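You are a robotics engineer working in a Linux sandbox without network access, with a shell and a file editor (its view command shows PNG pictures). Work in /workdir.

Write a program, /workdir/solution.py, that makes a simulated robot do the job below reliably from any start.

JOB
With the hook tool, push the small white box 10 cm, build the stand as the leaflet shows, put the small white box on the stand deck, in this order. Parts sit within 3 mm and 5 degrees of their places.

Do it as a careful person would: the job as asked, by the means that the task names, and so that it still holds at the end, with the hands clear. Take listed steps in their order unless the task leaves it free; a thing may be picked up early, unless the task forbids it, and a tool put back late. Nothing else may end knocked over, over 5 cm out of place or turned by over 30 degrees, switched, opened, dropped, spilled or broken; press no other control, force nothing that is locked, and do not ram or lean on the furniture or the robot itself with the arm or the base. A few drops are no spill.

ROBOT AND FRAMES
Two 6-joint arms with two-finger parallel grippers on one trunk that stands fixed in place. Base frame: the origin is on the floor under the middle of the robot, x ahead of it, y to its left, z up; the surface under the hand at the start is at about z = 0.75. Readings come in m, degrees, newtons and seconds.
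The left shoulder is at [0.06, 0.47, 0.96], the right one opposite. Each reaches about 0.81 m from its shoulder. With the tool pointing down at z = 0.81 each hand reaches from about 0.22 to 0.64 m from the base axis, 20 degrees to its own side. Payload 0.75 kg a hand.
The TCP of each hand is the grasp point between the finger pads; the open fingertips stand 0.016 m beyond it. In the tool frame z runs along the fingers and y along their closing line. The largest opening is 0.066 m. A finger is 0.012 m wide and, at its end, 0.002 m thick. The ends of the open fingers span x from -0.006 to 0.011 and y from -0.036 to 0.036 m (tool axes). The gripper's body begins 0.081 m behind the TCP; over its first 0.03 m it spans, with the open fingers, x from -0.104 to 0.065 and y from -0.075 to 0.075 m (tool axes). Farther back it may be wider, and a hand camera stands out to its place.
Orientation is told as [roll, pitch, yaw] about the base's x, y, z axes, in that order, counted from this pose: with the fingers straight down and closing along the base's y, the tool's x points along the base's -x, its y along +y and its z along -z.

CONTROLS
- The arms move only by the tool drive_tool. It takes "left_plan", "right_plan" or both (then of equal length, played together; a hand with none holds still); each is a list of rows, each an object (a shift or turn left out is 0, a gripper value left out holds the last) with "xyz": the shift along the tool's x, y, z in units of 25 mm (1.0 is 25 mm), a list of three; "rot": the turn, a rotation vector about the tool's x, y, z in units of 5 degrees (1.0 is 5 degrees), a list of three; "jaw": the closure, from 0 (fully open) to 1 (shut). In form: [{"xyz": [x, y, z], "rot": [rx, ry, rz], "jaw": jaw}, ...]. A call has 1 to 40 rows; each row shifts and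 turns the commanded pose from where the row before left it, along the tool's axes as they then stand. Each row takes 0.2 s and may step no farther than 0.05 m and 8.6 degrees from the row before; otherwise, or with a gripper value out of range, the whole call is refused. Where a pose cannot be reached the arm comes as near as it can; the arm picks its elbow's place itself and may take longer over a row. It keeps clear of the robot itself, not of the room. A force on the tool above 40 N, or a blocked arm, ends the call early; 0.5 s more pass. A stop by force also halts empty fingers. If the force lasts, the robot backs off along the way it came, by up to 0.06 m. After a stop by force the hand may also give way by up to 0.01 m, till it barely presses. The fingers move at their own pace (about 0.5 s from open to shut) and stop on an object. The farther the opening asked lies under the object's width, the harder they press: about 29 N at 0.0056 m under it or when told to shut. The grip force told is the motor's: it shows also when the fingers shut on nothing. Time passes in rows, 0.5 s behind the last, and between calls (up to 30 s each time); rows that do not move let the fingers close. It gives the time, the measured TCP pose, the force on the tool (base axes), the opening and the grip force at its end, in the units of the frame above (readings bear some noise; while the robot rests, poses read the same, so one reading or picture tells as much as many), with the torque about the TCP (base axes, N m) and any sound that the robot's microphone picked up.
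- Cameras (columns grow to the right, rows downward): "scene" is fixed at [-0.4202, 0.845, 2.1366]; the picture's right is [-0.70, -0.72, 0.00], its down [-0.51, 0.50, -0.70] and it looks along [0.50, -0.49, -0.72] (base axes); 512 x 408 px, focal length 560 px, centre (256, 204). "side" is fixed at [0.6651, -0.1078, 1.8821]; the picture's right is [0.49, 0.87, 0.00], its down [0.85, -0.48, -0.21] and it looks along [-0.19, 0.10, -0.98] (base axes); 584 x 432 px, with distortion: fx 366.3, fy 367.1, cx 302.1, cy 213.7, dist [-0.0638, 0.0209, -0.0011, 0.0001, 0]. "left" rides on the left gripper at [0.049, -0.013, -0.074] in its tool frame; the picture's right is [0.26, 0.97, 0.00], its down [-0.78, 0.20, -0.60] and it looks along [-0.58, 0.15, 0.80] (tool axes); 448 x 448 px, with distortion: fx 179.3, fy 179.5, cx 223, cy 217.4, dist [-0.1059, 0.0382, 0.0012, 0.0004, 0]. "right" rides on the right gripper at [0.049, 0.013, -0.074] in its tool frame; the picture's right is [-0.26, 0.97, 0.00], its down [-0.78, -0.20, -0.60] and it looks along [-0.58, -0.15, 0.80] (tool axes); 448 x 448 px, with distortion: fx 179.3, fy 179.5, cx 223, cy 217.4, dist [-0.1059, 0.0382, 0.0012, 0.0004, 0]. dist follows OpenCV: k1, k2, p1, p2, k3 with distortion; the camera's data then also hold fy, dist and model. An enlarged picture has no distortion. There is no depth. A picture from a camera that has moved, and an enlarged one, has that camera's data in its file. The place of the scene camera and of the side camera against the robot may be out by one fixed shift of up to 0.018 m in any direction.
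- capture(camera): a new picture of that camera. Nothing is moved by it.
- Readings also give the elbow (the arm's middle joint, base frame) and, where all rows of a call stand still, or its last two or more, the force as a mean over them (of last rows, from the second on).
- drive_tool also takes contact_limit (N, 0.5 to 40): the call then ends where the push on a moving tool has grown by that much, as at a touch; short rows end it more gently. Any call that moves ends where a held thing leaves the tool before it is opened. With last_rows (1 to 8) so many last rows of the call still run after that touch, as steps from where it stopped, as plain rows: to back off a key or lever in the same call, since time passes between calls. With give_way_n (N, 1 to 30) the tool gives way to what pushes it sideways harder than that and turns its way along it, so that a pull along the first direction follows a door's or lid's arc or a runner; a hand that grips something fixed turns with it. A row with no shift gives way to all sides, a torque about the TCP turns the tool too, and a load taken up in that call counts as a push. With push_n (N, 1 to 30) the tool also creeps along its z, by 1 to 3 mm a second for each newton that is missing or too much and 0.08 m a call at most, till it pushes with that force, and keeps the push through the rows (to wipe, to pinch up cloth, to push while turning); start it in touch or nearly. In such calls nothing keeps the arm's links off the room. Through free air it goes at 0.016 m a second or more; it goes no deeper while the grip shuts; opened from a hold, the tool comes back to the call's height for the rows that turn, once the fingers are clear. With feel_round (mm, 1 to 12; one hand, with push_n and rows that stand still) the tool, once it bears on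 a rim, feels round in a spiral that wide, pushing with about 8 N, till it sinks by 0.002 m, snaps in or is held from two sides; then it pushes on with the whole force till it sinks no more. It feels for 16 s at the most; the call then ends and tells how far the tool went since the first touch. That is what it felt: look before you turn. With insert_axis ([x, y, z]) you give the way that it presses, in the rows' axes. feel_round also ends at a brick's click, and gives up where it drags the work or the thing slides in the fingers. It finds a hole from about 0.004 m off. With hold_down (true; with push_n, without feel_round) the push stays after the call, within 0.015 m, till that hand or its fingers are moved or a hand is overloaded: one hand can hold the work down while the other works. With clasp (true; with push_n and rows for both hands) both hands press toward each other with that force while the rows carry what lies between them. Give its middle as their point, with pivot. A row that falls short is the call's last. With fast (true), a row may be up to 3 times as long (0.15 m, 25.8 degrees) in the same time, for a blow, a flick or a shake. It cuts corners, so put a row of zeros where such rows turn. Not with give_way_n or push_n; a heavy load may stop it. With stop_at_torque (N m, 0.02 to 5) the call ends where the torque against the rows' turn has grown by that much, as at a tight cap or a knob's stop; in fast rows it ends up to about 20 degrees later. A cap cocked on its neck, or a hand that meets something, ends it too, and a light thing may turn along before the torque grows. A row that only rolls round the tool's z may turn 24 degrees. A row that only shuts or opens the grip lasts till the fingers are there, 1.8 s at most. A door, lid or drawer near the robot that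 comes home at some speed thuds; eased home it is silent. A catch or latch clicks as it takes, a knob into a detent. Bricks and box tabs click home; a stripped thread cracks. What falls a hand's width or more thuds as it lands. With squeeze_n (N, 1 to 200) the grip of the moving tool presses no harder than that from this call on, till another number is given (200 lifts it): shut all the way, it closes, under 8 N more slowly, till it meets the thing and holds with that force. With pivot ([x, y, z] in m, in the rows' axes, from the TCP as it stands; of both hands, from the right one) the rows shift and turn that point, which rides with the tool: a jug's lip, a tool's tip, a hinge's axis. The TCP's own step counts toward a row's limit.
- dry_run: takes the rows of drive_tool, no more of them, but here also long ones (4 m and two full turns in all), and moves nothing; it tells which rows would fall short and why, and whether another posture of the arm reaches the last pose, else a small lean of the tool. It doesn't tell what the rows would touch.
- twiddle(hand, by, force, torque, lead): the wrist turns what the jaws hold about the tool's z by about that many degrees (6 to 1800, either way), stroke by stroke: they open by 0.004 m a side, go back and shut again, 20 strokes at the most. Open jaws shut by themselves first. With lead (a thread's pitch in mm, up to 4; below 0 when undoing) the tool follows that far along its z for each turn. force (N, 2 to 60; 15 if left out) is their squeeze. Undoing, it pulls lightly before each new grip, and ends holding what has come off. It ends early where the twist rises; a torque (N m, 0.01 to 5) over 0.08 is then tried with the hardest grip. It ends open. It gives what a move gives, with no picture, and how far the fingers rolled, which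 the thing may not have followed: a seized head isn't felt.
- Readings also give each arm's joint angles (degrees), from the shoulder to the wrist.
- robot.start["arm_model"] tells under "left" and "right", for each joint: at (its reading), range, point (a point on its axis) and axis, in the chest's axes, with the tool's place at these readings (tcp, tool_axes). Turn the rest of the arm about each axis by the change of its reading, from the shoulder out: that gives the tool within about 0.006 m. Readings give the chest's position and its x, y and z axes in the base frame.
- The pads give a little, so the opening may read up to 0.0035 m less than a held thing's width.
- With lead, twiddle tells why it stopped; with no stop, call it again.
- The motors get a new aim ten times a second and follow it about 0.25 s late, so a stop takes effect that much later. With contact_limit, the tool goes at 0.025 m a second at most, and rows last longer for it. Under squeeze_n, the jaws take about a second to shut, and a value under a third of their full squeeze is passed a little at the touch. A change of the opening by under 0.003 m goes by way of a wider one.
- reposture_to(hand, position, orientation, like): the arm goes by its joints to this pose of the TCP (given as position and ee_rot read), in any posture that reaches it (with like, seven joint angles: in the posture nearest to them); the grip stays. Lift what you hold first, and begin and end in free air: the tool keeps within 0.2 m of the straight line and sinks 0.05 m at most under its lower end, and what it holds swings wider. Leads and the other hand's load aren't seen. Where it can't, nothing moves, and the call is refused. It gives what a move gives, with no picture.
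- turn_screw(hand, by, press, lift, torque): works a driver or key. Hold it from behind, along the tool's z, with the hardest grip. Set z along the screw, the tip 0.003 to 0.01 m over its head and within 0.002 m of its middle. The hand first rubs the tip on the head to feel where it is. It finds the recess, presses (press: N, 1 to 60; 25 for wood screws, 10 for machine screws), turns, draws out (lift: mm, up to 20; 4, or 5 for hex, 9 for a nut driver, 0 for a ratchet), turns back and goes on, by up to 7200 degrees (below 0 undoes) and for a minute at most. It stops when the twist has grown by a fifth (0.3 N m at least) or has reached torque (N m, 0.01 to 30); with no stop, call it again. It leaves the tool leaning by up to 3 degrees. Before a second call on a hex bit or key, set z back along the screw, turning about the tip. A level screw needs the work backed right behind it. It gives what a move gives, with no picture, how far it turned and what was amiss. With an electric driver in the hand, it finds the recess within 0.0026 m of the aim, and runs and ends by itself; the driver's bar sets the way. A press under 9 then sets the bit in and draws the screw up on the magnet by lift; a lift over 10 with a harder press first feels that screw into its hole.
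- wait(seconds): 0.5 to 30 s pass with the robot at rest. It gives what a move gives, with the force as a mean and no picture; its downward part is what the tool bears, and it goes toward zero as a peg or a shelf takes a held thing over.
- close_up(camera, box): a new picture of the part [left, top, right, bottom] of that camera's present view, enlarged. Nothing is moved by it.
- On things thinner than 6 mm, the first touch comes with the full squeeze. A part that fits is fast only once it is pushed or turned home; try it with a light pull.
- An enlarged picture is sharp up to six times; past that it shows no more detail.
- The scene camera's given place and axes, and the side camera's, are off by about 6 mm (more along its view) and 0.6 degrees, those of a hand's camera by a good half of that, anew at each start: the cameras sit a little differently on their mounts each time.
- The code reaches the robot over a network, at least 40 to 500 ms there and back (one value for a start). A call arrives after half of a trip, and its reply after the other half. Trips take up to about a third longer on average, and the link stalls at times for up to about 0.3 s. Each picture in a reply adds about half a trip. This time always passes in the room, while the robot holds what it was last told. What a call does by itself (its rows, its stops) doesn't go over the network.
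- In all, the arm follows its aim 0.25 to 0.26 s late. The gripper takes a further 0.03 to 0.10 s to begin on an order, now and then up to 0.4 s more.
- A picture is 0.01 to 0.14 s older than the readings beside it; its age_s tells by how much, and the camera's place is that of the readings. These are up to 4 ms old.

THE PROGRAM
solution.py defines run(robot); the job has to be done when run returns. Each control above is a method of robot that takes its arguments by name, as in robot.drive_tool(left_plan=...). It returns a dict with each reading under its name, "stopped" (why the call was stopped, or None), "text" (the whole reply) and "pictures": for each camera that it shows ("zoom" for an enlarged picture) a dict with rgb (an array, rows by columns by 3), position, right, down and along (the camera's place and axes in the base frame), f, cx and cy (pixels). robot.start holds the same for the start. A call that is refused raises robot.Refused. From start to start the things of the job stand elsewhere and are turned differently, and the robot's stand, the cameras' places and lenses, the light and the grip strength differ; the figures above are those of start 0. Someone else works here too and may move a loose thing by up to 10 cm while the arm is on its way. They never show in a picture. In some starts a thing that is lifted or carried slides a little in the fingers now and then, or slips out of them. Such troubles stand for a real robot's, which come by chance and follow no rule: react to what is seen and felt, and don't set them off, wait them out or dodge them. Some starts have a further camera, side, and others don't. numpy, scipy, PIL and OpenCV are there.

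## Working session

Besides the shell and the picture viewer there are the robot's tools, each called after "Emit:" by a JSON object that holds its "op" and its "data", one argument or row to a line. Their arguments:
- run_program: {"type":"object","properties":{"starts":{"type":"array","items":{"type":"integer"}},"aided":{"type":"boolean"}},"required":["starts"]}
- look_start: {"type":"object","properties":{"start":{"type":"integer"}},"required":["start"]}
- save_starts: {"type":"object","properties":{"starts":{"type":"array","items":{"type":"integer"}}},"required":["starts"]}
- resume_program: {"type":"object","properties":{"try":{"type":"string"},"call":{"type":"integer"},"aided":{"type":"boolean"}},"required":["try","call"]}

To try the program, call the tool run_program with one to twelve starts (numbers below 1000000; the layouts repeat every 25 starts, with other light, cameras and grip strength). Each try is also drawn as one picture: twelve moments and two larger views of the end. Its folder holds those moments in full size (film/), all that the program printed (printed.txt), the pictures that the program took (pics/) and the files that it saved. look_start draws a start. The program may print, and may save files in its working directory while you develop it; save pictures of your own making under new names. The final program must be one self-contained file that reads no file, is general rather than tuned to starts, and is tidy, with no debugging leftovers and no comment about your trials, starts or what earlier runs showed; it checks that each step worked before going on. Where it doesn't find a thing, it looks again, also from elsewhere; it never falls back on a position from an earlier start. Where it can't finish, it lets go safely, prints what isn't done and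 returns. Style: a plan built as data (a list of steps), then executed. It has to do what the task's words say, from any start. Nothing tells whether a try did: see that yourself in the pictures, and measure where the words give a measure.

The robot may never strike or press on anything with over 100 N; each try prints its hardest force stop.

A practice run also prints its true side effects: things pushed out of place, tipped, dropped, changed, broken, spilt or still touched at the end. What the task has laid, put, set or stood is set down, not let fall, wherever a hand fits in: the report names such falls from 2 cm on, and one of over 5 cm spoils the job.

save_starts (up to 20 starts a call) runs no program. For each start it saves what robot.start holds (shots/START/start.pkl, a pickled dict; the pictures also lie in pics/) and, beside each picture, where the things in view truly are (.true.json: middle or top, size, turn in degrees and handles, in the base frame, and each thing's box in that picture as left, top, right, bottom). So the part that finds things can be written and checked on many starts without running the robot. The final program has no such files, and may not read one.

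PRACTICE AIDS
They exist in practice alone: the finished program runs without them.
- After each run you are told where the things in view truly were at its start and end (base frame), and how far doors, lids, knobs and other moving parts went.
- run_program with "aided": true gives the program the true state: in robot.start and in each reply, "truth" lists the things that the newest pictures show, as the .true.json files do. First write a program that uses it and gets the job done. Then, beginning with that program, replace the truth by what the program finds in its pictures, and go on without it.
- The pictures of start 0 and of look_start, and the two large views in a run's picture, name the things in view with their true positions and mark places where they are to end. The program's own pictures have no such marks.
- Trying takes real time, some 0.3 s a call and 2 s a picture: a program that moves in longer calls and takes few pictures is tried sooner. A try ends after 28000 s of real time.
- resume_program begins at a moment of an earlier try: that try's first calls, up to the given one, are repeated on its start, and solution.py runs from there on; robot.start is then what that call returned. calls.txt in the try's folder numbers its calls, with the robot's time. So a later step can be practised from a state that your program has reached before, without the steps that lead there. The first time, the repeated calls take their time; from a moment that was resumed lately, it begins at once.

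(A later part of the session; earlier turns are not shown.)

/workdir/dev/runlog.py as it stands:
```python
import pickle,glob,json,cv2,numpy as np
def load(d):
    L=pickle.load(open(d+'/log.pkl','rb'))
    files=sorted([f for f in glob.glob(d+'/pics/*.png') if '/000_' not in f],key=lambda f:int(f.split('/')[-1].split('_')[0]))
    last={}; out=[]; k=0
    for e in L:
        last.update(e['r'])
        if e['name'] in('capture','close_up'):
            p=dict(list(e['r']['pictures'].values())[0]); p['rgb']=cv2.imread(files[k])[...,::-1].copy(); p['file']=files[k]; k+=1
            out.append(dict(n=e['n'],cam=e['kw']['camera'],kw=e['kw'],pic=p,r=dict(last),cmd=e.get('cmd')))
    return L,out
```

Emit:
{"op": "run_program", "data": {
  "starts": [104,105,106,107,108,109,110,111,112,113,114,115]
}}

```text
start 104: the program ran to its end; ended at 2152 s after 890 calls; force stops 0; side effects: none; picture: runs/024_start104/film.png
truly, at the start (base frame, m): hook tool middle [0.73, 0.376, 0.771], turned -82.0 degrees; small white box middle [0.774, 0.447, 0.784], turned -104.0 degrees; stand base middle [0.411, 0.164, 0.764], turned -104.0 degrees; stand deck middle [0.52, -0.23, 0.775], turned -123.0 degrees; stand leg middle [0.429, 0.548, 0.794], turned -88.0 degrees; stand leg middle [0.432, 0.444, 0.794], turned -88.0 degrees; stand leg middle [0.318, 0.544, 0.794], turned -88.0 degrees; stand leg middle [0.322, 0.44, 0.794], turned -88.0 degrees; red marker post middle [0.292, -0.143, 0.787], turned -99.0 degrees; green marker post middle [0.218, 0.094, 0.776], turned 113.0 degrees; blue marker post middle [0.268, -0.384, 0.77], turned 77.0 degrees; stand deck top [0.515, -0.228, 0.767], turned -123.0 degrees; deck tray middle [0.358, -0.213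, 0.758], turned -99.0 degrees; leg tray middle [0.375, 0.494, 0.76], turned -88.0 degrees; table scale tare button middle [0.444, 0.72, 0.769], slid to -0.0 (shut 0.0, open 0.002); box stand leaflet middle [0.741, -0.181, 0.883], turned -91.0 degrees
truly, at the end (base frame, m): hook tool middle [0.73, 0.377, 0.771], turned -81.0 degrees; small white box middle [0.317, 0.029, 0.875], turned 176.0 degrees; stand base middle [0.319, 0.028, 0.764], turned -94.0 degrees; stand deck middle [0.319, 0.029, 0.849], turned -94.0 degrees; stand leg middle [0.36, 0.078, 0.802], turned 134.0 degrees; stand leg middle [0.277, -0.021, 0.802], turned 129.0 degrees; stand leg middle [0.284, 0.083, 0.802], turned 73.0 degrees; stand leg middle [0.353, -0.026, 0.802], turned -16.0 degrees; red marker post middle [0.374, 0.1, 0.874], turned 154.0 degrees; green marker post middle [0.365, -0.048, 0.868], turned -144.0 degrees; blue marker post middle [0.265, -0.042, 0.862], turned -107.0 degrees; stand deck top [0.315, 0.029, 0.841], turned -94.0 degrees; leg tray middle [0.375, 0.494, 0.76], turned -88.0 degrees; deck tray middle [0.358, -0.213, 0.758], turned -99.0 degrees; table scale tare button middle [0.444, 0.72, 0.769], slid to -0.0 (shut 0.0, open 0.002)
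truly, parts that move: table scale tare button slides from 0 (shut) to 2 (open) mm: -0 at the start, -0 to -0 on the way, -0 at the end; test lamp switch turns from -7 (shut) to 7 (open) degrees: 7 at the start, 7 to 7 on the way, 7 at the end; tracker power switch turns from -7 (shut) to 7 (open) degrees: -7 at the start, -7 to -7 on the way, -7 at the end; log key slides from 0 (shut) to 5 (open) mm: -0 at the start, -0 to -0 on the way, -0 at the end
210 pushed 119.1
679 Trying to put the box on the deck: the box has swivelled in the fingers.
681   STOP 681 stopped in row 11 (left hand): the held thing left the tool; the commanded pose is now the measured one
685 Trying to put the box on the deck: the box has left the fingers.
773 Trying to put the box on the deck: the box is nowhere to be seen.
890 Done.
890 calls 890 pics 209 clock 2151.6 cpu 547

start 105: the program ran to its end; ended at 1617 s after 745 calls; force stops 0; side effects: none; picture: runs/024_start105/film.png
truly, at the start (base frame, m): hook tool middle [0.707, 0.226, 0.771], turned -79.0 degrees; small white box middle [0.705, 0.349, 0.784], turned -74.0 degrees; stand base middle [0.423, 0.144, 0.764], turned -25.0 degrees; stand deck middle [0.439, -0.194, 0.773], turned -1.0 degrees; stand leg middle [0.44, 0.449, 0.794], turned -100.0 degrees; stand leg middle [0.422, 0.346, 0.794], turned -100.0 degrees; stand leg middle [0.331, 0.467, 0.794], turned -100.0 degrees; stand leg middle [0.314, 0.364, 0.794], turned -100.0 degrees; red marker post middle [0.299, -0.288, 0.787], turned -92.0 degrees; green marker post middle [0.382, -0.36, 0.78], turned 157.0 degrees; blue marker post middle [0.326, -0.431, 0.774], turned 93.0 degrees; stand deck top [0.439, -0.199, 0.766], turned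 -1.0 degrees; leg tray middle [0.377, 0.406, 0.76], turned -100.0 degrees; deck tray middle [0.371, -0.35, 0.758], turned -92.0 degrees
truly, at the end (base frame, m): hook tool middle [0.707, 0.226, 0.771], turned -79.0 degrees; small white box middle [0.303, 0.018, 0.875], turned 30.0 degrees; stand base middle [0.306, 0.012, 0.764], turned 29.0 degrees; stand deck middle [0.305, 0.013, 0.849], turned -150.0 degrees; stand leg middle [0.242, 0.02, 0.802], turned -85.0 degrees; stand leg middle [0.332, 0.071, 0.802], turned 155.0 degrees; stand leg middle [0.37, 0.005, 0.802], turned 65.0 degrees; stand leg middle [0.279, -0.046, 0.802], turned 6.0 degrees; red marker post middle [0.394, 0.006, 0.874], turned 178.0 degrees; green marker post middle [0.266, -0.068, 0.868], turned 97.0 degrees; blue marker post middle [0.216, 0.019, 0.862], turned 33.0 degrees; stand deck top [0.303, 0.016, 0.841], turned -150.0 degrees; leg tray middle [0.377, 0.407, 0.76], turned -100.0 degrees; deck tray middle [0.371, -0.35, 0.758], turned -92.0 degrees; table scale tare button middle [0.444, 0.62, 0.769], slid to -0.0 (shut 0.0, open 0.002); table scale middle [0.53, 0.675, 0.759], turned -90.0 degrees
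truly, parts that move: table scale tare button slides from 0 (shut) to 2 (open) mm: -0 at the start, -0 to -0 on the way, -0 at the end; test lamp switch turns from -7 (shut) to 7 (open) degrees: 7 at the start, 7 to 7 on the way, 7 at the end
219 pushed 105.6
745 Done.
745 calls 745 pics 174 clock 1617.1 cpu 387

start 106: the program ran to its end; ended at 1552 s after 615 calls; force stops 0; side effects: none; picture: runs/024_start106/film.png
truly, at the start (base frame, m): hook tool middle [0.713, 0.219, 0.771], turned -80.0 degrees; small white box middle [0.701, 0.252, 0.784], turned -82.0 degrees; stand base middle [0.466, 0.172, 0.764], turned -95.0 degrees; stand deck middle [0.537, -0.329, 0.779], turned 41.0 degrees; stand leg middle [0.466, 0.494, 0.794], turned -84.0 degrees; stand leg middle [0.476, 0.391, 0.794], turned -84.0 degrees; stand leg middle [0.356, 0.483, 0.794], turned -84.0 degrees; stand leg middle [0.367, 0.379, 0.794], turned -84.0 degrees; red marker post middle [0.33, -0.309, 0.787], turned -77.0 degrees; green marker post middle [0.43, -0.164, 0.776], turned -69.0 degrees; blue marker post middle [0.34, -0.167, 0.77], turned -62.0 degrees; stand deck top [0.538, -0.333, 0.771], turned 41.0 degrees; leg tray middle [0.416, 0.437, 0.76], turned -84.0 degrees; deck tray middle [0.417, -0.351, 0.758], turned -77.0 degrees; table scale tare button middle [0.494, 0.62, 0.769], slid to -0.0 (shut 0.0, open 0.002)
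truly, at the end (base frame, m): hook tool middle [0.712, 0.218, 0.771], turned -80.0 degrees; small white box middle [0.333, 0.014, 0.875], turned 3.0 degrees; stand base middle [0.326, 0.017, 0.764], turned -87.0 degrees; stand deck middle [0.326, 0.017, 0.849], turned 92.0 degrees; stand leg middle [0.361, 0.071, 0.802], turned -141.0 degrees; stand leg middle [0.285, 0.067, 0.802], turned -141.0 degrees; stand leg middle [0.29, -0.037, 0.802], turned 69.0 degrees; stand leg middle [0.366, -0.033, 0.802], turned 112.0 degrees; red marker post middle [0.279, -0.059, 0.874], turned -179.0 degrees; green marker post middle [0.273, 0.089, 0.868], turned 8.0 degrees; blue marker post middle [0.373, 0.093, 0.862], turned -165.0 degrees; leg tray middle [0.416, 0.437, 0.76], turned -84.0 degrees; deck tray middle [0.417, -0.351, 0.758], turned -77.0 degrees; table scale tare button middle [0.494, 0.62, 0.769], slid to -0.0 (shut 0.0, open 0.002)
truly, parts that move: table scale tare button slides from 0 (shut) to 2 (open) mm: -0 at the start, -0 to -0 on the way, -0 at the end
164 pushed 105.6
184 Trying to draw the base within reach: the base isn't seen where it was.
615 Done.
615 calls 615 pics 150 clock 1552.2 cpu 346

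start 107: the program ran to its end; ended at 1450 s after 662 calls; force stops 0; side effects: none; picture: runs/024_start107/film.png
truly, at the start (base frame, m): hook tool middle [0.66, 0.228, 0.771], turned -90.0 degrees; small white box middle [0.734, 0.319, 0.784], turned -80.0 degrees; stand base middle [0.47, -0.002, 0.764], turned -88.0 degrees; stand deck middle [0.393, -0.416, 0.78], turned -60.0 degrees; stand leg middle [0.435, 0.469, 0.794], turned -81.0 degrees; stand leg middle [0.451, 0.367, 0.794], turned -81.0 degrees; stand leg middle [0.326, 0.453, 0.794], turned -81.0 degrees; stand leg middle [0.342, 0.35, 0.794], turned -81.0 degrees; red marker post middle [0.304, -0.272, 0.787], turned -94.0 degrees; green marker post middle [0.316, -0.097, 0.776], turned -11.0 degrees; blue marker post middle [0.243, -0.135, 0.77], turned 6.0 degrees; stand deck top [0.389, -0.418, 0.772], turned -60.0 degrees; leg tray middle [0.388, 0.41, 0.76], turned -81.0 degrees; deck tray middle [0.375, -0.336, 0.758], turned -94.0 degrees; table scale tare button middle [0.444, 0.62, 0.769], slid to -0.0 (shut 0.0, open 0.002)
truly, at the end (base frame, m): hook tool middle [0.661, 0.229, 0.771], turned -90.0 degrees; small white box middle [0.33, 0.024, 0.875], turned -69.0 degrees; stand base middle [0.325, 0.022, 0.764], turned -69.0 degrees; stand deck middle [0.325, 0.022, 0.849], turned 111.0 degrees; stand leg middle [0.379, -0.012, 0.802], turned 74.0 degrees; stand leg middle [0.342, 0.085, 0.802], turned -180.0 degrees; stand leg middle [0.308, -0.04, 0.802], turned -14.0 degrees; stand leg middle [0.271, 0.057, 0.802], turned 134.0 degrees; red marker post middle [0.305, -0.065, 0.874], turned -147.0 degrees; green marker post middle [0.251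, 0.073, 0.868], turned -101.0 degrees; blue marker post middle [0.345, 0.109, 0.862], turned -63.0 degrees; stand deck top [0.329, 0.023, 0.841], turned 111.0 degrees; leg tray middle [0.388, 0.41, 0.76], turned -82.0 degrees; deck tray middle [0.375, -0.336, 0.758], turned -94.0 degrees; table scale tare button middle [0.444, 0.62, 0.769], slid to -0.0 (shut 0.0, open 0.002); table scale middle [0.53, 0.675, 0.759], turned -90.0 degrees
truly, parts that move: table scale tare button slides from 0 (shut) to 2 (open) mm: -0 at the start, -0 to -0 on the way, -0 at the end
166 pushed 108.8
662 Done.
662 calls 662 pics 152 clock 1449.4 cpu 339

start 108: the program ran to its end; ended at 1431 s after 693 calls; force stops 0; side effects: none; picture: runs/024_start108/film.png
truly, at the start (base frame, m): hook tool middle [0.715, 0.298, 0.771], turned -77.0 degrees; small white box middle [0.702, 0.343, 0.784], turned -124.0 degrees; stand base middle [0.465, -0.026, 0.764], turned -104.0 degrees; stand deck middle [0.452, -0.275, 0.78], turned -6.0 degrees; stand leg middle [0.417, 0.486, 0.794], turned -92.0 degrees; stand leg middle [0.413, 0.383, 0.794], turned -92.0 degrees; stand leg middle [0.307, 0.49, 0.794], turned -92.0 degrees; stand leg middle [0.303, 0.386, 0.794], turned -92.0 degrees; red marker post middle [0.288, -0.306, 0.787], turned -89.0 degrees; green marker post middle [0.319, -0.331, 0.78], turned 170.0 degrees; blue marker post middle [0.388, -0.159, 0.77], turned -32.0 degrees; stand deck top [0.452, -0.28, 0.772], turned -6.0 degrees; leg tray middle [0.36, 0.436, 0.76], turned -92.0 degrees; table scale tare button middle [0.444, 0.62, 0.769], slid to -0.0 (shut 0.0, open 0.002); deck tray middle [0.363, -0.365, 0.758], turned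 -89.0 degrees
truly, at the end (base frame, m): hook tool middle [0.716, 0.299, 0.771], turned -77.0 degrees; small white box middle [0.339, -0.009, 0.875], turned -126.0 degrees; stand base middle [0.337, -0.004, 0.764], turned -126.0 degrees; stand deck middle [0.337, -0.003, 0.849], turned 54.0 degrees; stand leg middle [0.398, 0.016, 0.802], turned 96.0 degrees; stand leg middle [0.275, -0.023, 0.802], turned -163.0 degrees; stand leg middle [0.337, 0.061, 0.802], turned 125.0 degrees; stand leg middle [0.337, -0.068, 0.802], turned 111.0 degrees; red marker post middle [0.253, -0.033, 0.874], turned 69.0 degrees; green marker post middle [0.34, 0.086, 0.868], turned 103.0 degrees; blue marker post middle [0.421, 0.028, 0.862], turned -85.0 degrees; stand deck top [0.34, -0.005, 0.841], turned 54.0 degrees; leg tray middle [0.36, 0.436, 0.76], turned -92.0 degrees; deck tray middle [0.363, -0.365, 0.758], turned -89.0 degrees; table scale tare button middle [0.444, 0.62, 0.769], slid to -0.0 (shut 0.0, open 0.002); table scale middle [0.53, 0.675, 0.759], turned -90.0 degrees
truly, parts that move: table scale tare button slides from 0 (shut) to 2 (open) mm: -0 at the start, -0 to -0 on the way, -0 at the end
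172 pushed 109.1
693 Done.
693 calls 693 pics 158 clock 1430.7 cpu 349

start 109: the program ran to its end; ended at 1298 s after 616 calls; force stops 0; side effects: none; picture: runs/024_start109/film.png
truly, at the start (base frame, m): hook tool middle [0.7, 0.157, 0.771], turned -78.0 degrees; small white box middle [0.728, 0.272, 0.784], turned -59.0 degrees; stand base middle [0.426, 0.01, 0.764], turned -169.0 degrees; stand deck middle [0.507, -0.403, 0.777], turned 135.0 degrees; stand leg middle [0.445, 0.368, 0.794], turned -98.0 degrees; stand leg middle [0.43, 0.265, 0.794], turned -98.0 degrees; stand leg middle [0.336, 0.384, 0.794], turned -98.0 degrees; stand leg middle [0.321, 0.281, 0.794], turned -98.0 degrees; red marker post middle [0.292, -0.345, 0.787], turned -94.0 degrees; green marker post middle [0.248, -0.137, 0.776], turned 126.0 degrees; blue marker post middle [0.34, -0.169, 0.77], turned 169.0 degrees; stand deck top [0.509, -0.4, 0.769], turned 135.0 degrees; leg tray middle [0.383, 0.324, 0.76], turned -98.0 degrees; table scale tare button middle [0.444, 0.52, 0.769], slid to -0.0 (shut 0.0, open 0.002); deck tray middle [0.362, -0.41, 0.758], turned -94.0 degrees
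truly, at the end (base frame, m): hook tool middle [0.7, 0.155, 0.771], turned -78.0 degrees; small white box middle [0.329, 0.024, 0.875], turned -65.0 degrees; stand base middle [0.33, 0.021, 0.764], turned -155.0 degrees; stand deck middle [0.33, 0.021, 0.849], turned -154.0 degrees; stand leg middle [0.361, 0.077, 0.802], turned -130.0 degrees; stand leg middle [0.267, 0.033, 0.802], turned -131.0 degrees; stand leg middle [0.393, 0.008, 0.802], turned 105.0 degrees; stand leg middle [0.299, -0.036, 0.802], turned 123.0 degrees; red marker post middle [0.418, 0.008, 0.874], turned -175.0 degrees; green marker post middle [0.285, -0.057, 0.868], turned 62.0 degrees; blue marker post middle [0.242, 0.033, 0.862], turned 44.0 degrees; stand deck top [0.328, 0.024, 0.841], turned -154.0 degrees; deck tray middle [0.363, -0.41, 0.758], turned -94.0 degrees; table scale tare button middle [0.444, 0.52, 0.769], slid to -0.0 (shut 0.0, open 0.002); leg tray middle [0.383, 0.324, 0.76], turned -98.0 degrees; table scale middle [0.53, 0.575, 0.759], turned -90.0 degrees
truly, parts that move: table scale tare button slides from 0 (shut) to 2 (open) mm: -0 at the start, -0 to -0 on the way, -0 at the end
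174 pushed 110.9
174 Trying to lay the hook down: the left arm has no free way.
175 Trying to lay the hook down: the left arm has no free way.
616 Done.
616 calls 616 pics 143 clock 1298.0 cpu 310

start 110: the program ran to its end; ended at 1342 s after 673 calls; force stops 1, the hardest at 40 N; side effects: none; picture: runs/024_start110/film.png
truly, at the start (base frame, m): hook tool middle [0.709, 0.22, 0.771], turned -81.0 degrees; small white box middle [0.75, 0.354, 0.784], turned -115.0 degrees; stand base middle [0.437, -0.012, 0.764], turned 146.0 degrees; stand deck middle [0.452, -0.279, 0.781], turned 9.0 degrees; stand leg middle [0.428, 0.48, 0.794], turned -80.0 degrees; stand leg middle [0.446, 0.377, 0.794], turned -80.0 degrees; stand leg middle [0.319, 0.461, 0.794], turned -80.0 degrees; stand leg middle [0.337, 0.359, 0.794], turned -80.0 degrees; red marker post middle [0.284, -0.3, 0.787], turned -82.0 degrees; green marker post middle [0.31, -0.164, 0.776], turned 156.0 degrees; blue marker post middle [0.389, -0.154, 0.77], turned -59.0 degrees; stand deck top [0.452, -0.283, 0.773], turned 9.0 degrees; leg tray middle [0.382, 0.419, 0.76], turned -80.0 degrees; deck tray middle [0.366, -0.349, 0.758], turned -82.0 degrees
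truly, at the end (base frame, m): hook tool middle [0.707, 0.221, 0.771], turned -81.0 degrees; small white box middle [0.346, -0.009, 0.875], turned 144.0 degrees; stand base middle [0.342, -0.01, 0.764], turned 144.0 degrees; stand deck middle [0.342, -0.01, 0.849], turned 144.0 degrees; stand leg middle [0.277, -0.011, 0.802], turned 140.0 degrees; stand leg middle [0.322, 0.051, 0.802], turned -175.0 degrees; stand leg middle [0.406, -0.009, 0.802], turned 122.0 degrees; stand leg middle [0.362, -0.071, 0.802], turned 124.0 degrees; red marker post middle [0.373, -0.094, 0.874], turned 151.0 degrees; green marker post middle [0.253, -0.008, 0.868], turned 105.0 degrees; blue marker post middle [0.311, 0.074, 0.862], turned -138.0 degrees; stand deck top [0.344, -0.007, 0.841], turned 144.0 degrees; leg tray middle [0.381, 0.419, 0.76], turned -80.0 degrees; deck tray middle [0.366, -0.349, 0.758], turned -82.0 degrees; table scale tare button middle [0.444, 0.62, 0.769], slid to -0.0 (shut 0.0, open 0.002); table scale middle [0.53, 0.675, 0.759], turned -90.0 degrees
truly, parts that move: table scale tare button slides from 0 (shut) to 2 (open) mm: -0 at the start, -0 to -0 on the way, -0 at the end
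177   STOP 177 stopped in row 4 (right hand): the force on the tool passed its limit at 40 N (the readings are from after the stop); the commanded pose is now the measured one
198 pushed 109.5
673 Done.
673 calls 673 pics 152 clock 1341.8 cpu 307

start 111: the program ran to its end; ended at 1254 s after 597 calls; force stops 0; side effects: none; picture: runs/024_start111/film.png
truly, at the start (base frame, m): hook tool middle [0.72, 0.246, 0.771], turned -77.0 degrees; small white box middle [0.406, 0.204, 0.784], turned -106.0 degrees; stand base middle [0.42, -0.005, 0.764], turned -78.0 degrees; stand deck middle [0.514, -0.379, 0.777], turned -29.0 degrees; stand leg middle [0.433, 0.463, 0.794], turned -87.0 degrees; stand leg middle [0.439, 0.359, 0.794], turned -87.0 degrees; stand leg middle [0.323, 0.456, 0.794], turned -87.0 degrees; stand leg middle [0.329, 0.352, 0.794], turned -87.0 degrees; red marker post middle [0.285, -0.31, 0.787], turned -84.0 degrees; green marker post middle [0.376, -0.244, 0.776], turned -7.0 degrees; blue marker post middle [0.376, -0.186, 0.77], turned 165.0 degrees; stand deck top [0.511, -0.382, 0.769], turned -29.0 degrees; leg tray middle [0.381, 0.408, 0.76], turned -87.0 degrees; deck tray middle [0.367, -0.361, 0.758], turned -84.0 degrees
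truly, at the end (base frame, m): hook tool middle [0.718, 0.245, 0.771], turned -77.0 degrees; small white box middle [0.352, 0.024, 0.875], turned 30.0 degrees; stand base middle [0.347, 0.021, 0.764], turned -60.0 degrees; stand deck middle [0.347, 0.021, 0.849], turned 120.0 degrees; stand leg middle [0.354, 0.085, 0.802], turned -177.0 degrees; stand leg middle [0.288, 0.047, 0.802], turned -134.0 degrees; stand leg middle [0.406, -0.005, 0.802], turned -44.0 degrees; stand leg middle [0.341, -0.043, 0.802], turned -5.0 degrees; red marker post middle [0.341, -0.068, 0.874], turned 157.0 degrees; green marker post middle [0.267, 0.06, 0.868], turned 104.0 degrees; blue marker post middle [0.354, 0.11, 0.862], turned 58.0 degrees; stand deck top [0.351, 0.023, 0.841], turned 120.0 degrees; leg tray middle [0.381, 0.408, 0.76], turned -87.0 degrees; deck tray middle [0.367, -0.361, 0.758], turned -84.0 degrees; table scale tare button middle [0.444, 0.62, 0.769], slid to -0.0 (shut 0.0, open 0.002); table scale middle [0.53, 0.675, 0.759], turned -90.0 degrees
truly, parts that move: table scale tare button slides from 0 (shut) to 2 (open) mm: -0 at the start, -0 to -0 on the way, -0 at the end; mailer box lid turns from 0 (shut) to 125 (open) degrees: -0 at the start, -0 to -0 on the way, -0 at the end
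177 pushed 107.6
597 Done.
597 calls 597 pics 143 clock 1254.1 cpu 268

start 112: the program ran to its end; ended at 1425 s after 674 calls; force stops 0; side effects: red box on the floor; red box was pushed out of place; picture: runs/024_start112/film.png
truly, at the start (base frame, m): hook tool middle [0.718, 0.279, 0.771], turned -85.0 degrees; small white box middle [0.691, 0.42, 0.784], turned -83.0 degrees; stand base middle [0.42, -0.045, 0.764], turned 124.0 degrees; stand deck middle [0.428, -0.239, 0.78], turned -167.0 degrees; stand leg middle [0.445, 0.458, 0.794], turned -100.0 degrees; stand leg middle [0.427, 0.356, 0.794], turned -100.0 degrees; stand leg middle [0.337, 0.478, 0.794], turned -100.0 degrees; stand leg middle [0.318, 0.376, 0.794], turned -100.0 degrees; red marker post middle [0.29, -0.27, 0.787], turned -90.0 degrees; green marker post middle [0.303, -0.36, 0.78], turned -100.0 degrees; blue marker post middle [0.277, -0.197, 0.758], turned 140.0 degrees; stand deck top [0.427, -0.236, 0.771], turned -167.0 degrees; leg tray middle [0.382, 0.417, 0.76], turned -100.0 degrees; deck tray middle [0.365, -0.33, 0.758], turned -90.0 degrees; box stand leaflet middle [0.702, -0.257, 0.883], turned -103.0 degrees
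truly, at the end (base frame, m): hook tool middle [0.718, 0.28, 0.771], turned -85.0 degrees; small white box middle [0.343, -0.008, 0.875], turned -150.0 degrees; stand base middle [0.338, -0.01, 0.764], turned 121.0 degrees; stand deck middle [0.338, -0.01, 0.849], turned 120.0 degrees; stand leg middle [0.397, -0.035, 0.802], turned 80.0 degrees; stand leg middle [0.332, -0.074, 0.802], turned 95.0 degrees; stand leg middle [0.344, 0.054, 0.802], turned 94.0 degrees; stand leg middle [0.279, 0.015, 0.802], turned -24.0 degrees; red marker post middle [0.332, -0.099, 0.874], turned -150.0 degrees; green marker post middle [0.258, 0.029, 0.868], turned -145.0 degrees; blue marker post middle [0.344, 0.079, 0.862], turned -136.0 degrees; stand deck top [0.342, -0.008, 0.841], turned 120.0 degrees; leg tray middle [0.382, 0.417, 0.76], turned -100.0 degrees; deck tray middle [0.365, -0.33, 0.758], turned -90.0 degrees; table scale tare button middle [0.444, 0.62, 0.769], slid to -0.0 (shut 0.0, open 0.002); table scale middle [0.53, 0.675, 0.759], turned -90.0 degrees
truly, parts that move: table scale tare button slides from 0 (shut) to 2 (open) mm: -0 at the start, -0 to -0 on the way, -0 at the end; test lamp switch turns from -7 (shut) to 7 (open) degrees: 7 at the start, 7 to 7 on the way, 7 at the end
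178 pushed 108.4
674 Done.
674 calls 674 pics 160 clock 1425.1 cpu 335

start 113: the program ran to its end; ended at 1439 s after 652 calls; force stops 0; side effects: none; picture: runs/024_start113/film.png
truly, at the start (base frame, m): hook tool middle [0.722, 0.256, 0.771], turned -84.0 degrees; small white box middle [0.73, 0.286, 0.784], turned -72.0 degrees; stand base middle [0.414, -0.014, 0.764], turned -5.0 degrees; stand deck middle [0.506, -0.271, 0.777], turned -134.0 degrees; stand leg middle [0.415, 0.485, 0.794], turned -91.0 degrees; stand leg middle [0.413, 0.381, 0.794], turned -91.0 degrees; stand leg middle [0.305, 0.487, 0.794], turned -91.0 degrees; stand leg middle [0.303, 0.383, 0.794], turned -91.0 degrees; red marker post middle [0.292, -0.249, 0.787], turned -93.0 degrees; green marker post middle [0.363, -0.263, 0.78], turned 42.0 degrees; blue marker post middle [0.275, -0.443, 0.77], turned 51.0 degrees; stand deck top [0.502, -0.268, 0.769], turned -134.0 degrees; deck tray middle [0.364, -0.313, 0.758], turned -93.0 degrees; leg tray middle [0.359, 0.434, 0.76], turned -91.0 degrees
truly, at the end (base frame, m): hook tool middle [0.725, 0.256, 0.771], turned -84.0 degrees; small white box middle [0.34, -0.026, 0.875], turned -121.0 degrees; stand base middle [0.338, -0.026, 0.764], turned -30.0 degrees; stand deck middle [0.339, -0.026, 0.849], turned 149.0 degrees; stand leg middle [0.274, -0.033, 0.802], turned 134.0 degrees; stand leg middle [0.313, 0.033, 0.802], turned 152.0 degrees; stand leg middle [0.403, -0.019, 0.802], turned 104.0 degrees; stand leg middle [0.364, -0.085, 0.802], turned -15.0 degrees; red marker post middle [0.377, -0.107, 0.874], turned -4.0 degrees; green marker post middle [0.249, -0.032,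 0.868], turned 163.0 degrees; blue marker post middle [0.3, 0.054, 0.862], turned -129.0 degrees; stand deck top [0.341, -0.023, 0.841], turned 149.0 degrees; leg tray middle [0.359, 0.434, 0.76], turned -91.0 degrees; deck tray middle [0.364, -0.313, 0.758], turned -93.0 degrees; table scale tare button middle [0.444, 0.62, 0.769], slid to -0.0 (shut 0.0, open 0.002); table scale middle [0.53, 0.675, 0.759], turned -90.0 degrees
truly, parts that move: table scale tare button slides from 0 (shut) to 2 (open) mm: -0 at the start, -0 to -0 on the way, -0 at the end; test lamp switch turns from -7 (shut) to 7 (open) degrees: 7 at the start, 7 to 7 on the way, 7 at the end
160   STOP 160 stopped in row 12 (left hand): the held thing left the tool; the commanded pose is now the measured one
163 Trying to push the box with the hook: the hook has left the fingers.
208 pushed 105.5
652 Done.
652 calls 652 pics 154 clock 1438.9 cpu 356

start 114: the program ran to its end; ended at 1620 s after 699 calls; force stops 0; side effects: none; picture: runs/024_start114/film.png
truly, at the start (base frame, m): hook tool middle [0.695, 0.256, 0.771], turned -78.0 degrees; small white box middle [0.754, 0.389, 0.784], turned -69.0 degrees; stand base middle [0.404, -0.093, 0.764], turned 33.0 degrees; stand deck middle [0.456, -0.304, 0.782], turned 143.0 degrees; stand leg middle [0.426, 0.473, 0.794], turned -84.0 degrees; stand leg middle [0.437, 0.37, 0.794], turned -84.0 degrees; stand leg middle [0.316, 0.462, 0.794], turned -84.0 degrees; stand leg middle [0.327, 0.358, 0.794], turned -84.0 degrees; red marker post middle [0.318, -0.26, 0.787], turned -96.0 degrees; green marker post middle [0.21, -0.074, 0.776], turned 40.0 degrees; blue marker post middle [0.236, -0.358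, 0.77], turned -46.0 degrees; stand deck top [0.459, -0.3, 0.774], turned 143.0 degrees; leg tray middle [0.376, 0.416, 0.76], turned -84.0 degrees; deck tray middle [0.386, -0.327, 0.758], turned -96.0 degrees; box stand leaflet middle [0.699, -0.246, 0.883], turned -97.0 degrees; table scale tare button middle [0.444, 0.62, 0.769], slid to -0.0 (shut 0.0, open 0.002)
truly, at the end (base frame, m): hook tool middle [0.677, 0.259, 0.771], turned -78.0 degrees; small white box middle [0.338, 0.001, 0.875], turned -64.0 degrees; stand base middle [0.338, -0.002, 0.764], turned 26.0 degrees; stand deck middle [0.339, -0.002, 0.849], turned -154.0 degrees; stand leg middle [0.368, 0.055, 0.802], turned 151.0 degrees; stand leg middle [0.402, -0.014, 0.802], turned 91.0 degrees; stand leg middle [0.275, 0.01, 0.802], turned 85.0 degrees; stand leg middle [0.308, -0.059, 0.802], turned -29.0 degrees; red marker post middle [0.427, -0.015, 0.874], turned 35.0 degrees; green marker post middle [0.294, -0.08, 0.868], turned -24.0 degrees; blue marker post middle [0.25, 0.01, 0.862], turned -171.0 degrees; stand deck top [0.337, 0.001, 0.841], turned -154.0 degrees; leg tray middle [0.376, 0.416, 0.76], turned -84.0 degrees; deck tray middle [0.386, -0.327, 0.758], turned -96.0 degrees; table scale tare button middle [0.444, 0.62, 0.769], slid to -0.0 (shut 0.0, open 0.002); table scale middle [0.53, 0.675, 0.759], turned -90.0 degrees
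truly, parts that move: table scale tare button slides from 0 (shut) to 2 (open) mm: -0 at the start, -0 to -0 on the way, -0 at the end
174 pushed 108.7
232 Trying to draw the base within reach: the base isn't seen where it was.
699 Done.
699 calls 699 pics 161 clock 1619.7 cpu 365

start 115: the program ran to its end; ended at 1699 s after 788 calls; force stops 0; side effects: none; picture: runs/024_start115/film.png
truly, at the start (base frame, m): hook tool middle [0.711, 0.318, 0.771], turned -75.0 degrees; small white box middle [0.761, 0.348, 0.784], turned -96.0 degrees; stand base middle [0.438, 0.177, 0.764], turned -8.0 degrees; stand deck middle [0.469, -0.206, 0.78], turned -148.0 degrees; stand leg middle [0.435, 0.479, 0.794], turned -98.0 degrees; stand leg middle [0.42, 0.376, 0.794], turned -98.0 degrees; stand leg middle [0.326, 0.494, 0.794], turned -98.0 degrees; stand leg middle [0.311, 0.392, 0.794], turned -98.0 degrees; red marker post middle [0.289, -0.268, 0.787], turned -80.0 degrees; green marker post middle [0.369, -0.029, 0.776], turned 82.0 degrees; blue marker post middle [0.236, -0.063, 0.77], turned -149.0 degrees; stand deck top [0.466, -0.202, 0.772], turned -148.0 degrees; leg tray middle [0.373, 0.435, 0.76], turned -98.0 degrees; table scale tare button middle [0.444, 0.67, 0.769], slid to -0.0 (shut 0.0, open 0.002); deck tray middle [0.374, -0.313, 0.758], turned -80.0 degrees; table scale middle [0.53, 0.725, 0.759], turned -90.0 degrees
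truly, at the end (base frame, m): hook tool middle [0.712, 0.319, 0.771], turned -75.0 degrees; small white box middle [0.307, 0.03, 0.875], turned -61.0 degrees; stand base middle [0.309, 0.028, 0.764], turned 29.0 degrees; stand deck middle [0.309, 0.028, 0.849], turned -151.0 degrees; stand leg middle [0.282, -0.031, 0.802], turned -99.0 degrees; stand leg middle [0.336, 0.086, 0.802], turned 170.0 degrees; stand leg middle [0.245, 0.036, 0.802], turned 95.0 degrees; stand leg middle [0.373, 0.02, 0.802], turned -69.0 degrees; red marker post middle [0.398, 0.02, 0.874], turned -171.0 degrees; green marker post middle [0.268, -0.051, 0.868], turned 80.0 degrees; blue marker post middle [0.22, 0.036, 0.862], turned -102.0 degrees; stand deck top [0.307, 0.032, 0.841], turned -151.0 degrees; leg tray middle [0.373, 0.435, 0.76], turned -98.0 degrees; deck tray middle [0.374, -0.314, 0.758], turned -80.0 degrees; table scale tare button middle [0.444, 0.67, 0.769], slid to -0.0 (shut 0.0, open 0.002)
truly, parts that move: table scale tare button slides from 0 (shut) to 2 (open) mm: -0 at the start, -0 to -0 on the way, -0 at the end; test lamp switch turns from -7 (shut) to 7 (open) degrees: 7 at the start, 7 to 7 on the way, 7 at the end
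197 pushed 104.7
292   STOP 292 stopped in row 38 (left hand): the held thing left the tool; the commanded pose is now the measured one
293 Trying to draw the base within reach: the left arm was stopped (stopped in row 38 (left hand): the held thing left the tool; the commanded pose is now the measured one).
751   STOP 751 stopped in row 12 (left hand): the held thing left the tool; the commanded pose is now the measured one
752 Trying to put the hook back: the left arm was stopped (stopped in row 12 (left hand): the held thing left the tool; the commanded pose is now the measured one).
788 Done.
788 calls 788 pics 181 clock 1698.7 cpu 395
```

View /workdir/runs/024_start112/film.png

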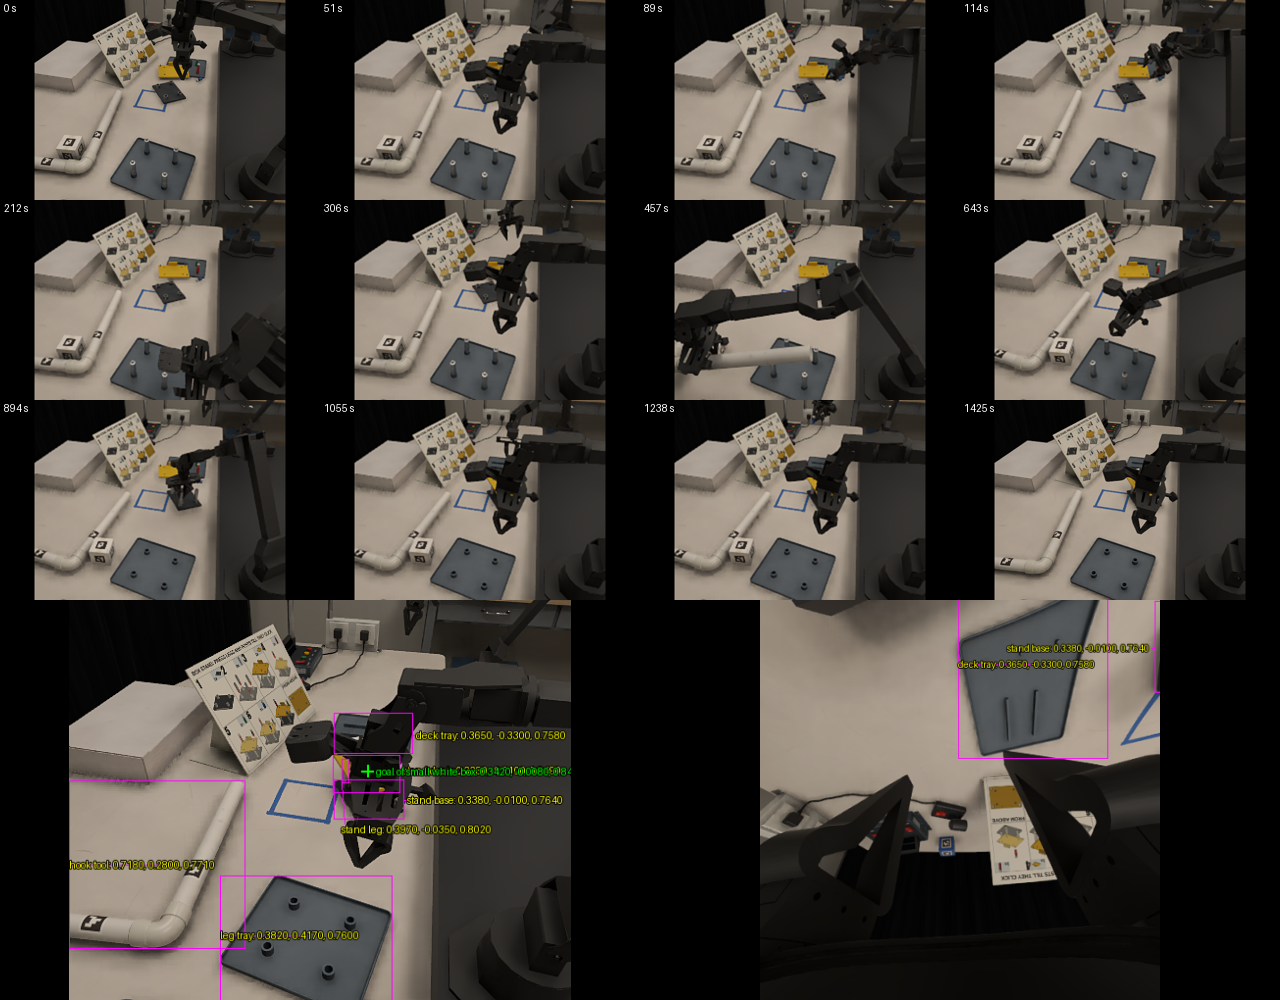

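```bash
cd /workdir; cat dev/n.sh; ls runs/024_start112 runs/024_start112/film; grep -n '==' runs/024_start112/notes.txt; bash dev/n.sh 024_start112 110 215 170
```

```text
# n.sh run from to
awk -v a=$2 -v b=$3 '$1>=a && $1<=b' /workdir/runs/$1/notes.txt | grep -v "took\|q0.00 s0.00" | cut -c1-${4:-140}
runs/024_start112:
calls.txt
film
film.png
log.pkl
notes.txt
pics
printed.txt
solution.py

runs/024_start112/film:
00_0s.png
01_51s.png
02_89s.png
03_114s.png
04_212s.png
05_306s.png
06_457s.png
07_643s.png
08_894s.png
09_1055s.png
10_1238s.png
11_1425s.png
1:0 == clear the hands (0 s)
2:4 == calibrate the arms (11 s)
17:48 == find the things (115 s)
44:128 == push the box with the hook (335 s)
63:178 == lay the hook down (478 s)
69:198 == draw the base within reach (514 s)
87:250 == press leg 1 into the base (622 s)
106:293 == press leg 2 into the base (697 s)
125:329 == press leg 3 into the base (761 s)
144:364 == press leg 4 into the base (828 s)
163:399 == put the deck on the legs (900 s)
182:447 == press the red post on its pin (1013 s)
201:487 == press the green post on its pin (1074 s)
220:527 == press the blue post on its pin (1134 s)
253:604 == see that the deck still sits (1287 s)
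256:607 == put the box on the deck (1292 s)
272:643 == put the hook back (1370 s)
283:672 == clear the hands (1419 s)
110 p33 sight r tray q0.92 s0.77 ok at [368.0 -329.2 749.2] [0.0 -0.0 -89.6] d[0.6 0.5 -0.4] 
113 p34 seek red post at [320.0 -240.0]: 2
116 p35 sight r red post q0.96 s0.89 ok at [292.7 -269.3 752.7] [-0.4 0.3 -0.0] d[1.2 -1.8 2.1] 
119 p36 seek green post at [320.0 -240.0]: 1
122 p37 sight r green post q0.97 s0.88 ok at [305.5 -359.9 752.2] [-1.6 -0.6 -0.0] d[-0.1 -1.5 1.1] 
125 p38 seek blue post at [320.0 -240.0]: 1
128 p39 sight r blue post q0.88 s1.00 ok at [265.8 -210.7 755.2] [-87.9 -0.1 -40.7] d[0.1 2.6 -2.7] 
128 == push the box with the hook (335 s)
133 p40 sight l box q0.83 s1.00 ok at [692.2 421.6 749.3] [0.1 -0.1 6.9] d[0.5 0.2 0.2] 
136 p41 sight l hook q0.87 s0.95 ok at [613.2 478.4 778.3] [-1.5 1.1 -84.1] d[-0.8 -0.9 2.1] 
136 take hook l41 leeway 11
140 p42 sight l hook q1.00 s0.40 ok at [615.0 477.9 774.0] [-1.3 -0.0 -84.3] d[1.8 -0.5 -4.2] 
144 settle 1 nudges, miss [0.5 -0.5 -0.9 0.2 -0.0 -0.0]
147 p43 hold l hook q0.85 w39.2 [-0.2 -0.2 0.2 1.1 -0.2 -0.4] 
151 p44 hold l hook q0.82 w39.5 [-2.5 0.1 2.0 -0.4 7.9 -1.8] 
152 p45 sight l box q0.13 s0.64 NO at [694.1 420.6 749.2] [0.1 -0.1 7.0] d[1.9 -1.0 -0.1] 
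155 p46 sight r box q0.13 s1.00 NO at [689.5 416.8 749.1] [0.1 -0.1 5.8] d[-2.7 -4.8 -0.1] 
158 p47 sight r box q0.27 s1.00 NO at [691.2 421.6 749.3] [0.1 -0.1 13.8] d[-1.0 0.0 0.0] 
163 p48 sight l box q0.70 s0.54 ok at [686.1 422.4 749.1] [0.0 -0.0 7.3] d[-6.1 0.8 -0.2] 
166 p49 hold l hook q0.85 w39.4 [0.1 0.0 -0.0 0.9 -1.0 0.0] 
167 p50 sight l box q0.82 s0.76 ok at [684.8 421.1 750.6] [0.1 -0.1 7.2] d[-1.4 -1.3 1.5] 
172 settle 2 nudges, miss [-1.2 -0.7 -2.9 0.1 -0.4 0.3]
175 settle 1 nudges, miss [-0.7 -0.3 -0.2 0.2 -0.3 -0.0]
178 p51 sight l box q0.83 s0.67 ok at [577.2 408.5 751.0] [0.0 -0.3 6.9] d[-1.4 0.9 0.6] 
178 pushed 108.4
178 == lay the hook down (478 s)
179   TEXT 179 heard: thud, thud
182 p52 hold l hook q0.84 w39.4 [0.4 -0.1 -0.5 -1.7 0.4 0.6] 
191 settle 4 nudges, miss [0.3 0.3 1.1 0.2 -0.1 0.1]
192 release hook at [657.0 479.9 775.2] [-0.9 0.3 -95.9] w39.4
198 p53 sight l hook q0.90 s0.90 ok at [657.5 480.1 776.4] [-0.9 0.6 -96.0] d[0.5 0.2 1.2] 
198 == draw the base within reach (514 s)
203 p54 sight r base q0.86 s1.00 ok at [421.5 -44.2 749.7] [0.1 -0.1 124.7] d[-0.1 -0.2 -0.3] 
203 take base r207 leeway 24
207 p55 sight r base q0.84 s0.97 ok at [421.9 -43.8 749.9] [0.0 -0.2 124.8] d[0.4 0.4 0.2] 
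213 settle 2 nudges, miss [0.7 0.1 0.8 -0.0 -0.1 0.0]
```

```bash
cd /workdir; ls runs/024_start112/pics | head -5; cat dev/p.py; cat dev/lib.py | head -60; cat dev/c.py
```

```text
000_left.json
000_left.png
000_right.json
000_right.png
000_scene.json
"""python dev/p.py run call... -> /tmp/a.png (raw pictures of a run)"""
import sys,cv2,glob,numpy as np
d='/workdir/runs/'+sys.argv[1]; ims=[]
for a in sys.argv[2:]:
    f=glob.glob(d+('/film/%s_*.png'%a[1:] if a[0]=='f' else '/pics/%03d_*.png'%int(a)))[0]
    im=cv2.imread(f); im=cv2.resize(im,(int(440*im.shape[1]/im.shape[0]),440)); cv2.putText(im,a,(5,20),0,.7,(0,0,255),2); ims.append(im)
n=3 if len(ims)!=4 and len(ims)<10 else 4 if len(ims)>4 else 2
n=min(n,len(ims))
while len(ims)%n: ims.append(0*ims[0])
cv2.imwrite('/tmp/a.png',np.vstack([np.hstack(ims[i:i+n]) for i in range(0,len(ims),n)]))
import sys,glob,pickle,time; sys.path.insert(0,'/workdir/dev')
for _f in sorted(glob.glob('/workdir/src/*.py')): exec(compile(open(_f).read(),_f,'exec'))
import runlog, explib
np.set_printoptions(linewidth=220,suppress=True,formatter={'float':lambda v:'%.2f'%v})
def stated(d): return pose(d['position'],Rotation.from_matrix(np.array([d['right'],d['down'],d['along']]).T).as_matrix())
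def draw(pic,items,z=1.3,gamma=0.7,text=''):
    im=cv2.resize((255*(pic.rgb[...,::-1]/255.)**gamma).astype(np.uint8),None,fx=z,fy=z,interpolation=cv2.INTER_CUBIC)
    for k,(shape,T) in enumerate(items):
        try: px=vis(pic,shape,T)[1]
        except ValueError: continue
        for u in px: cv2.circle(im,tuple(np.clip(((u+.5)*z-.5)*16,-1e6,1e6).astype(int)),12,[(0,255,0),(255,0,255),(0,0,255),(255,255,0)][k%4],-1,cv2.LINE_AA,4)
    cv2.putText(im,text,(4,16),0,.5,(0,0,0),3); cv2.putText(im,text,(4,16),0,.5,(0,255,255),1)
    return im
def sheet(ims,cols=3,out='/tmp/a.png'):
    h=max(i.shape[0] for i in ims); w=max(i.shape[1] for i in ims)
    M=np.zeros((h*((len(ims)+cols-1)//cols),w*cols,3),np.uint8)
    for k,i in enumerate(ims): M[k//cols*h:k//cols*h+i.shape[0],k%cols*w:k%cols*w+i.shape[1]]=i
    cv2.imwrite(out,M)
def dims(make,p0,items,doubt,rounds=(8,6,4,3,2.5,2.5),ps=0.004):
    """items: [pictures,pose,(extra arg)]"""
    from scipy.spatial import cKDTree
    p=np.array(p0,float); doubt=np.array(doubt,float)
    for width in rounds:
        A=np.eye(len(p))/ps**2; b=np.zeros(len(p)); qs=[]
        Hs=[]
        for it in items:
            Jp,Jx,R,W=[],[],[],[]
            for pic in it[0]:
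                mk=lambda p:make(*p,*getattr(pic,'extra',()))
                T=it[1]; P,px,n,c=vis(pic,mk(p),T)
                if len(P)<10: continue
                q,w=pic.edges(px,n,c,width); eye=place(inverse(T),pic.eye)
                res=lambda P,T:((pic.pixels(place(T,P))-q)*n).sum(1)
                r=res(P,T); J=[]
                for k in range(len(p)):
                    d=p.copy(); d[k]+=1e-7; F=np.vstack([e for s in mk(d) for e in s.outline(eye)])[:,:3]; dd,idx=cKDTree(F).query(P)
                    J.append((res(F[idx],T)-r)/1e-7*(dd<1e-6))
                Jp.append(np.array(J).T); Jx.append(np.array([(res(P,T@twist(d*1e-6))-r)/1e-6 for d in np.eye(6)]).T); R.append(r); W.append(w/(1+(r/(width/2.5))**2)**2)
            if not R: continue
            Jp,Jx,r,w=np.vstack(Jp),np.vstack(Jx),np.concatenate(R),np.concatenate(W); qs.append(np.mean((abs(r)<1.2)&(w>.1)))
            Hx=np.linalg.inv(Jx.T@(Jx*w[:,None])+np.diag(1/doubt**2)); C=Jp.T@(Jx*w[:,None]); g=Jx.T@(w*r)
            if len(it)>2: g=g+untwist(inverse(it[2])@it[1])/doubt**2
            A+=Jp.T@(Jp*w[:,None])-C@Hx@C.T; b+=Jp.T@(w*r)-C@Hx@g; Hs.append((it,Hx,C,g))
        dp=-np.linalg.solve(A,b); p=p+dp
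        for it,Hx,C,g in Hs: it[1]=it[1]@twist(-Hx@(g+C.T@dp))
    print(p*1e3,'q',np.array(qs))
    return p
class Run:
    def __init__(s,d):
        s.d=d=glob.glob(f'/workdir/runs/{d}')[0] if not d.startswith('/') else d; s.name=d.split('/')[-1]; s.start=int(d.split('start')[-1])
        s.L=pickle.load(open(d+'/log.pkl','rb')); s.calls,s.pics,s.fits=s.L['calls'],s.L['pics'],s.L['fits']
        s.files=sorted([f for f in glob.glob(d+'/pics/*_zoom.png')],key=lambda f:int(f.split('/')[-1].split('_')[0]))
        zs=[k+1 for k,c in enumerate(s.calls) if c['name']=='close_up']; s.files=s.files[len(s.files)-len(zs):] if len(s.files)>len(zs) else s.files
        s.file=dict(zip(zs,s.files))
    def pic(s,i):
        e=s.pics[i]; p=Picture(dict(rgb=cv2.imread(s.file[e['n']])[...,::-1].copy(),f=e['f'],cx=e['c'][0],cy=e['c'][1]),e['camera'],[(finger_blinds(e['opening']),e['tool'])]); p.e=e; return p
    def view(s,i,z=.8,gamma=.7):
        p=s.pic(i); last={}; i%=len(s.pics)
        for f in s.fits:
            if i in f['pics'] and f['name']!='?' and f['quality']>=last.get(f['name'],f)['quality']-.03: last[f['name']]=f
import sys; sys.path.insert(0,'/workdir/dev')
from lib import *
r=Run(sys.argv[1]); h={'l':'left','r':'right'}[sys.argv[2]]; a=fake_arm(h); I=lambda v:np.round(v).astype(int)
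for k in range(int(sys.argv[3])-1,int(sys.argv[4])):
    c=r.calls[k]
    if h+'_plan' in c['kw'] or c['kw'].get('hand')==h:
        A=c['arms'][h]; print(k+1,c['name'][:5],len(c['kw'].get(h+'_plan',[])),np.round(A['tool'][:3,3]*1e3,1).tolist(),'aim-read',I((A['aim']-reading(c['r'],h))[:3,3]*1e3),'F',I(c['r'][h+'_ft_force']),'q',I(a.backward(reading(c['r'],h))/DEG),'w%.1f'%(c['r'][h+'_grip_width']*1e3))
```

Emit:
{"op": "look_start", "data": {
  "start": 112
}}

```text
clock: 0.0
left_position: [0.3283, 0.26, 1.0669]
left_ee_rot: [0.4, 0.4, 0.0]
left_ft_force: [-0.7, 0.0, 0.4]
left_moment: [0.05, 0.02, 0.0]
left_grip_width: 0.066
left_grip_force: 0.0
left_joint angles: [38.1, -3.2, 0.0, 92.5, 0.0, 91.3, 38.0]
left_elbow: [0.093, 0.4442, 1.263]
right_position: [0.3513, -0.0392, 0.9633]
right_ee_rot: [-0.7, 0.5, 0.1]
right_ft_force: [-1.0, 0.1, -0.9]
right_moment: [0.01, -0.04, -0.01]
right_grip_width: 0.066
right_grip_force: 0.1
right_joint angles: [55.9, 35.6, 0.0, 55.6, 0.0, 89.7, 55.8]
right_elbow: [0.1851, -0.2849, 1.1689]
chest position: [0.0001, -0.0, 0.96]
chest axes: [[1.0, 0.0, 0.0], [0.0, 1.0, 0.0], [0.0, 0.0, 1.0]]
pictures: runs/025_start112/pics/000_scene.png, runs/025_start112/pics/000_right.png, runs/025_start112/pics/000_left.png, runs/025_start112/pics/000_side.png
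```

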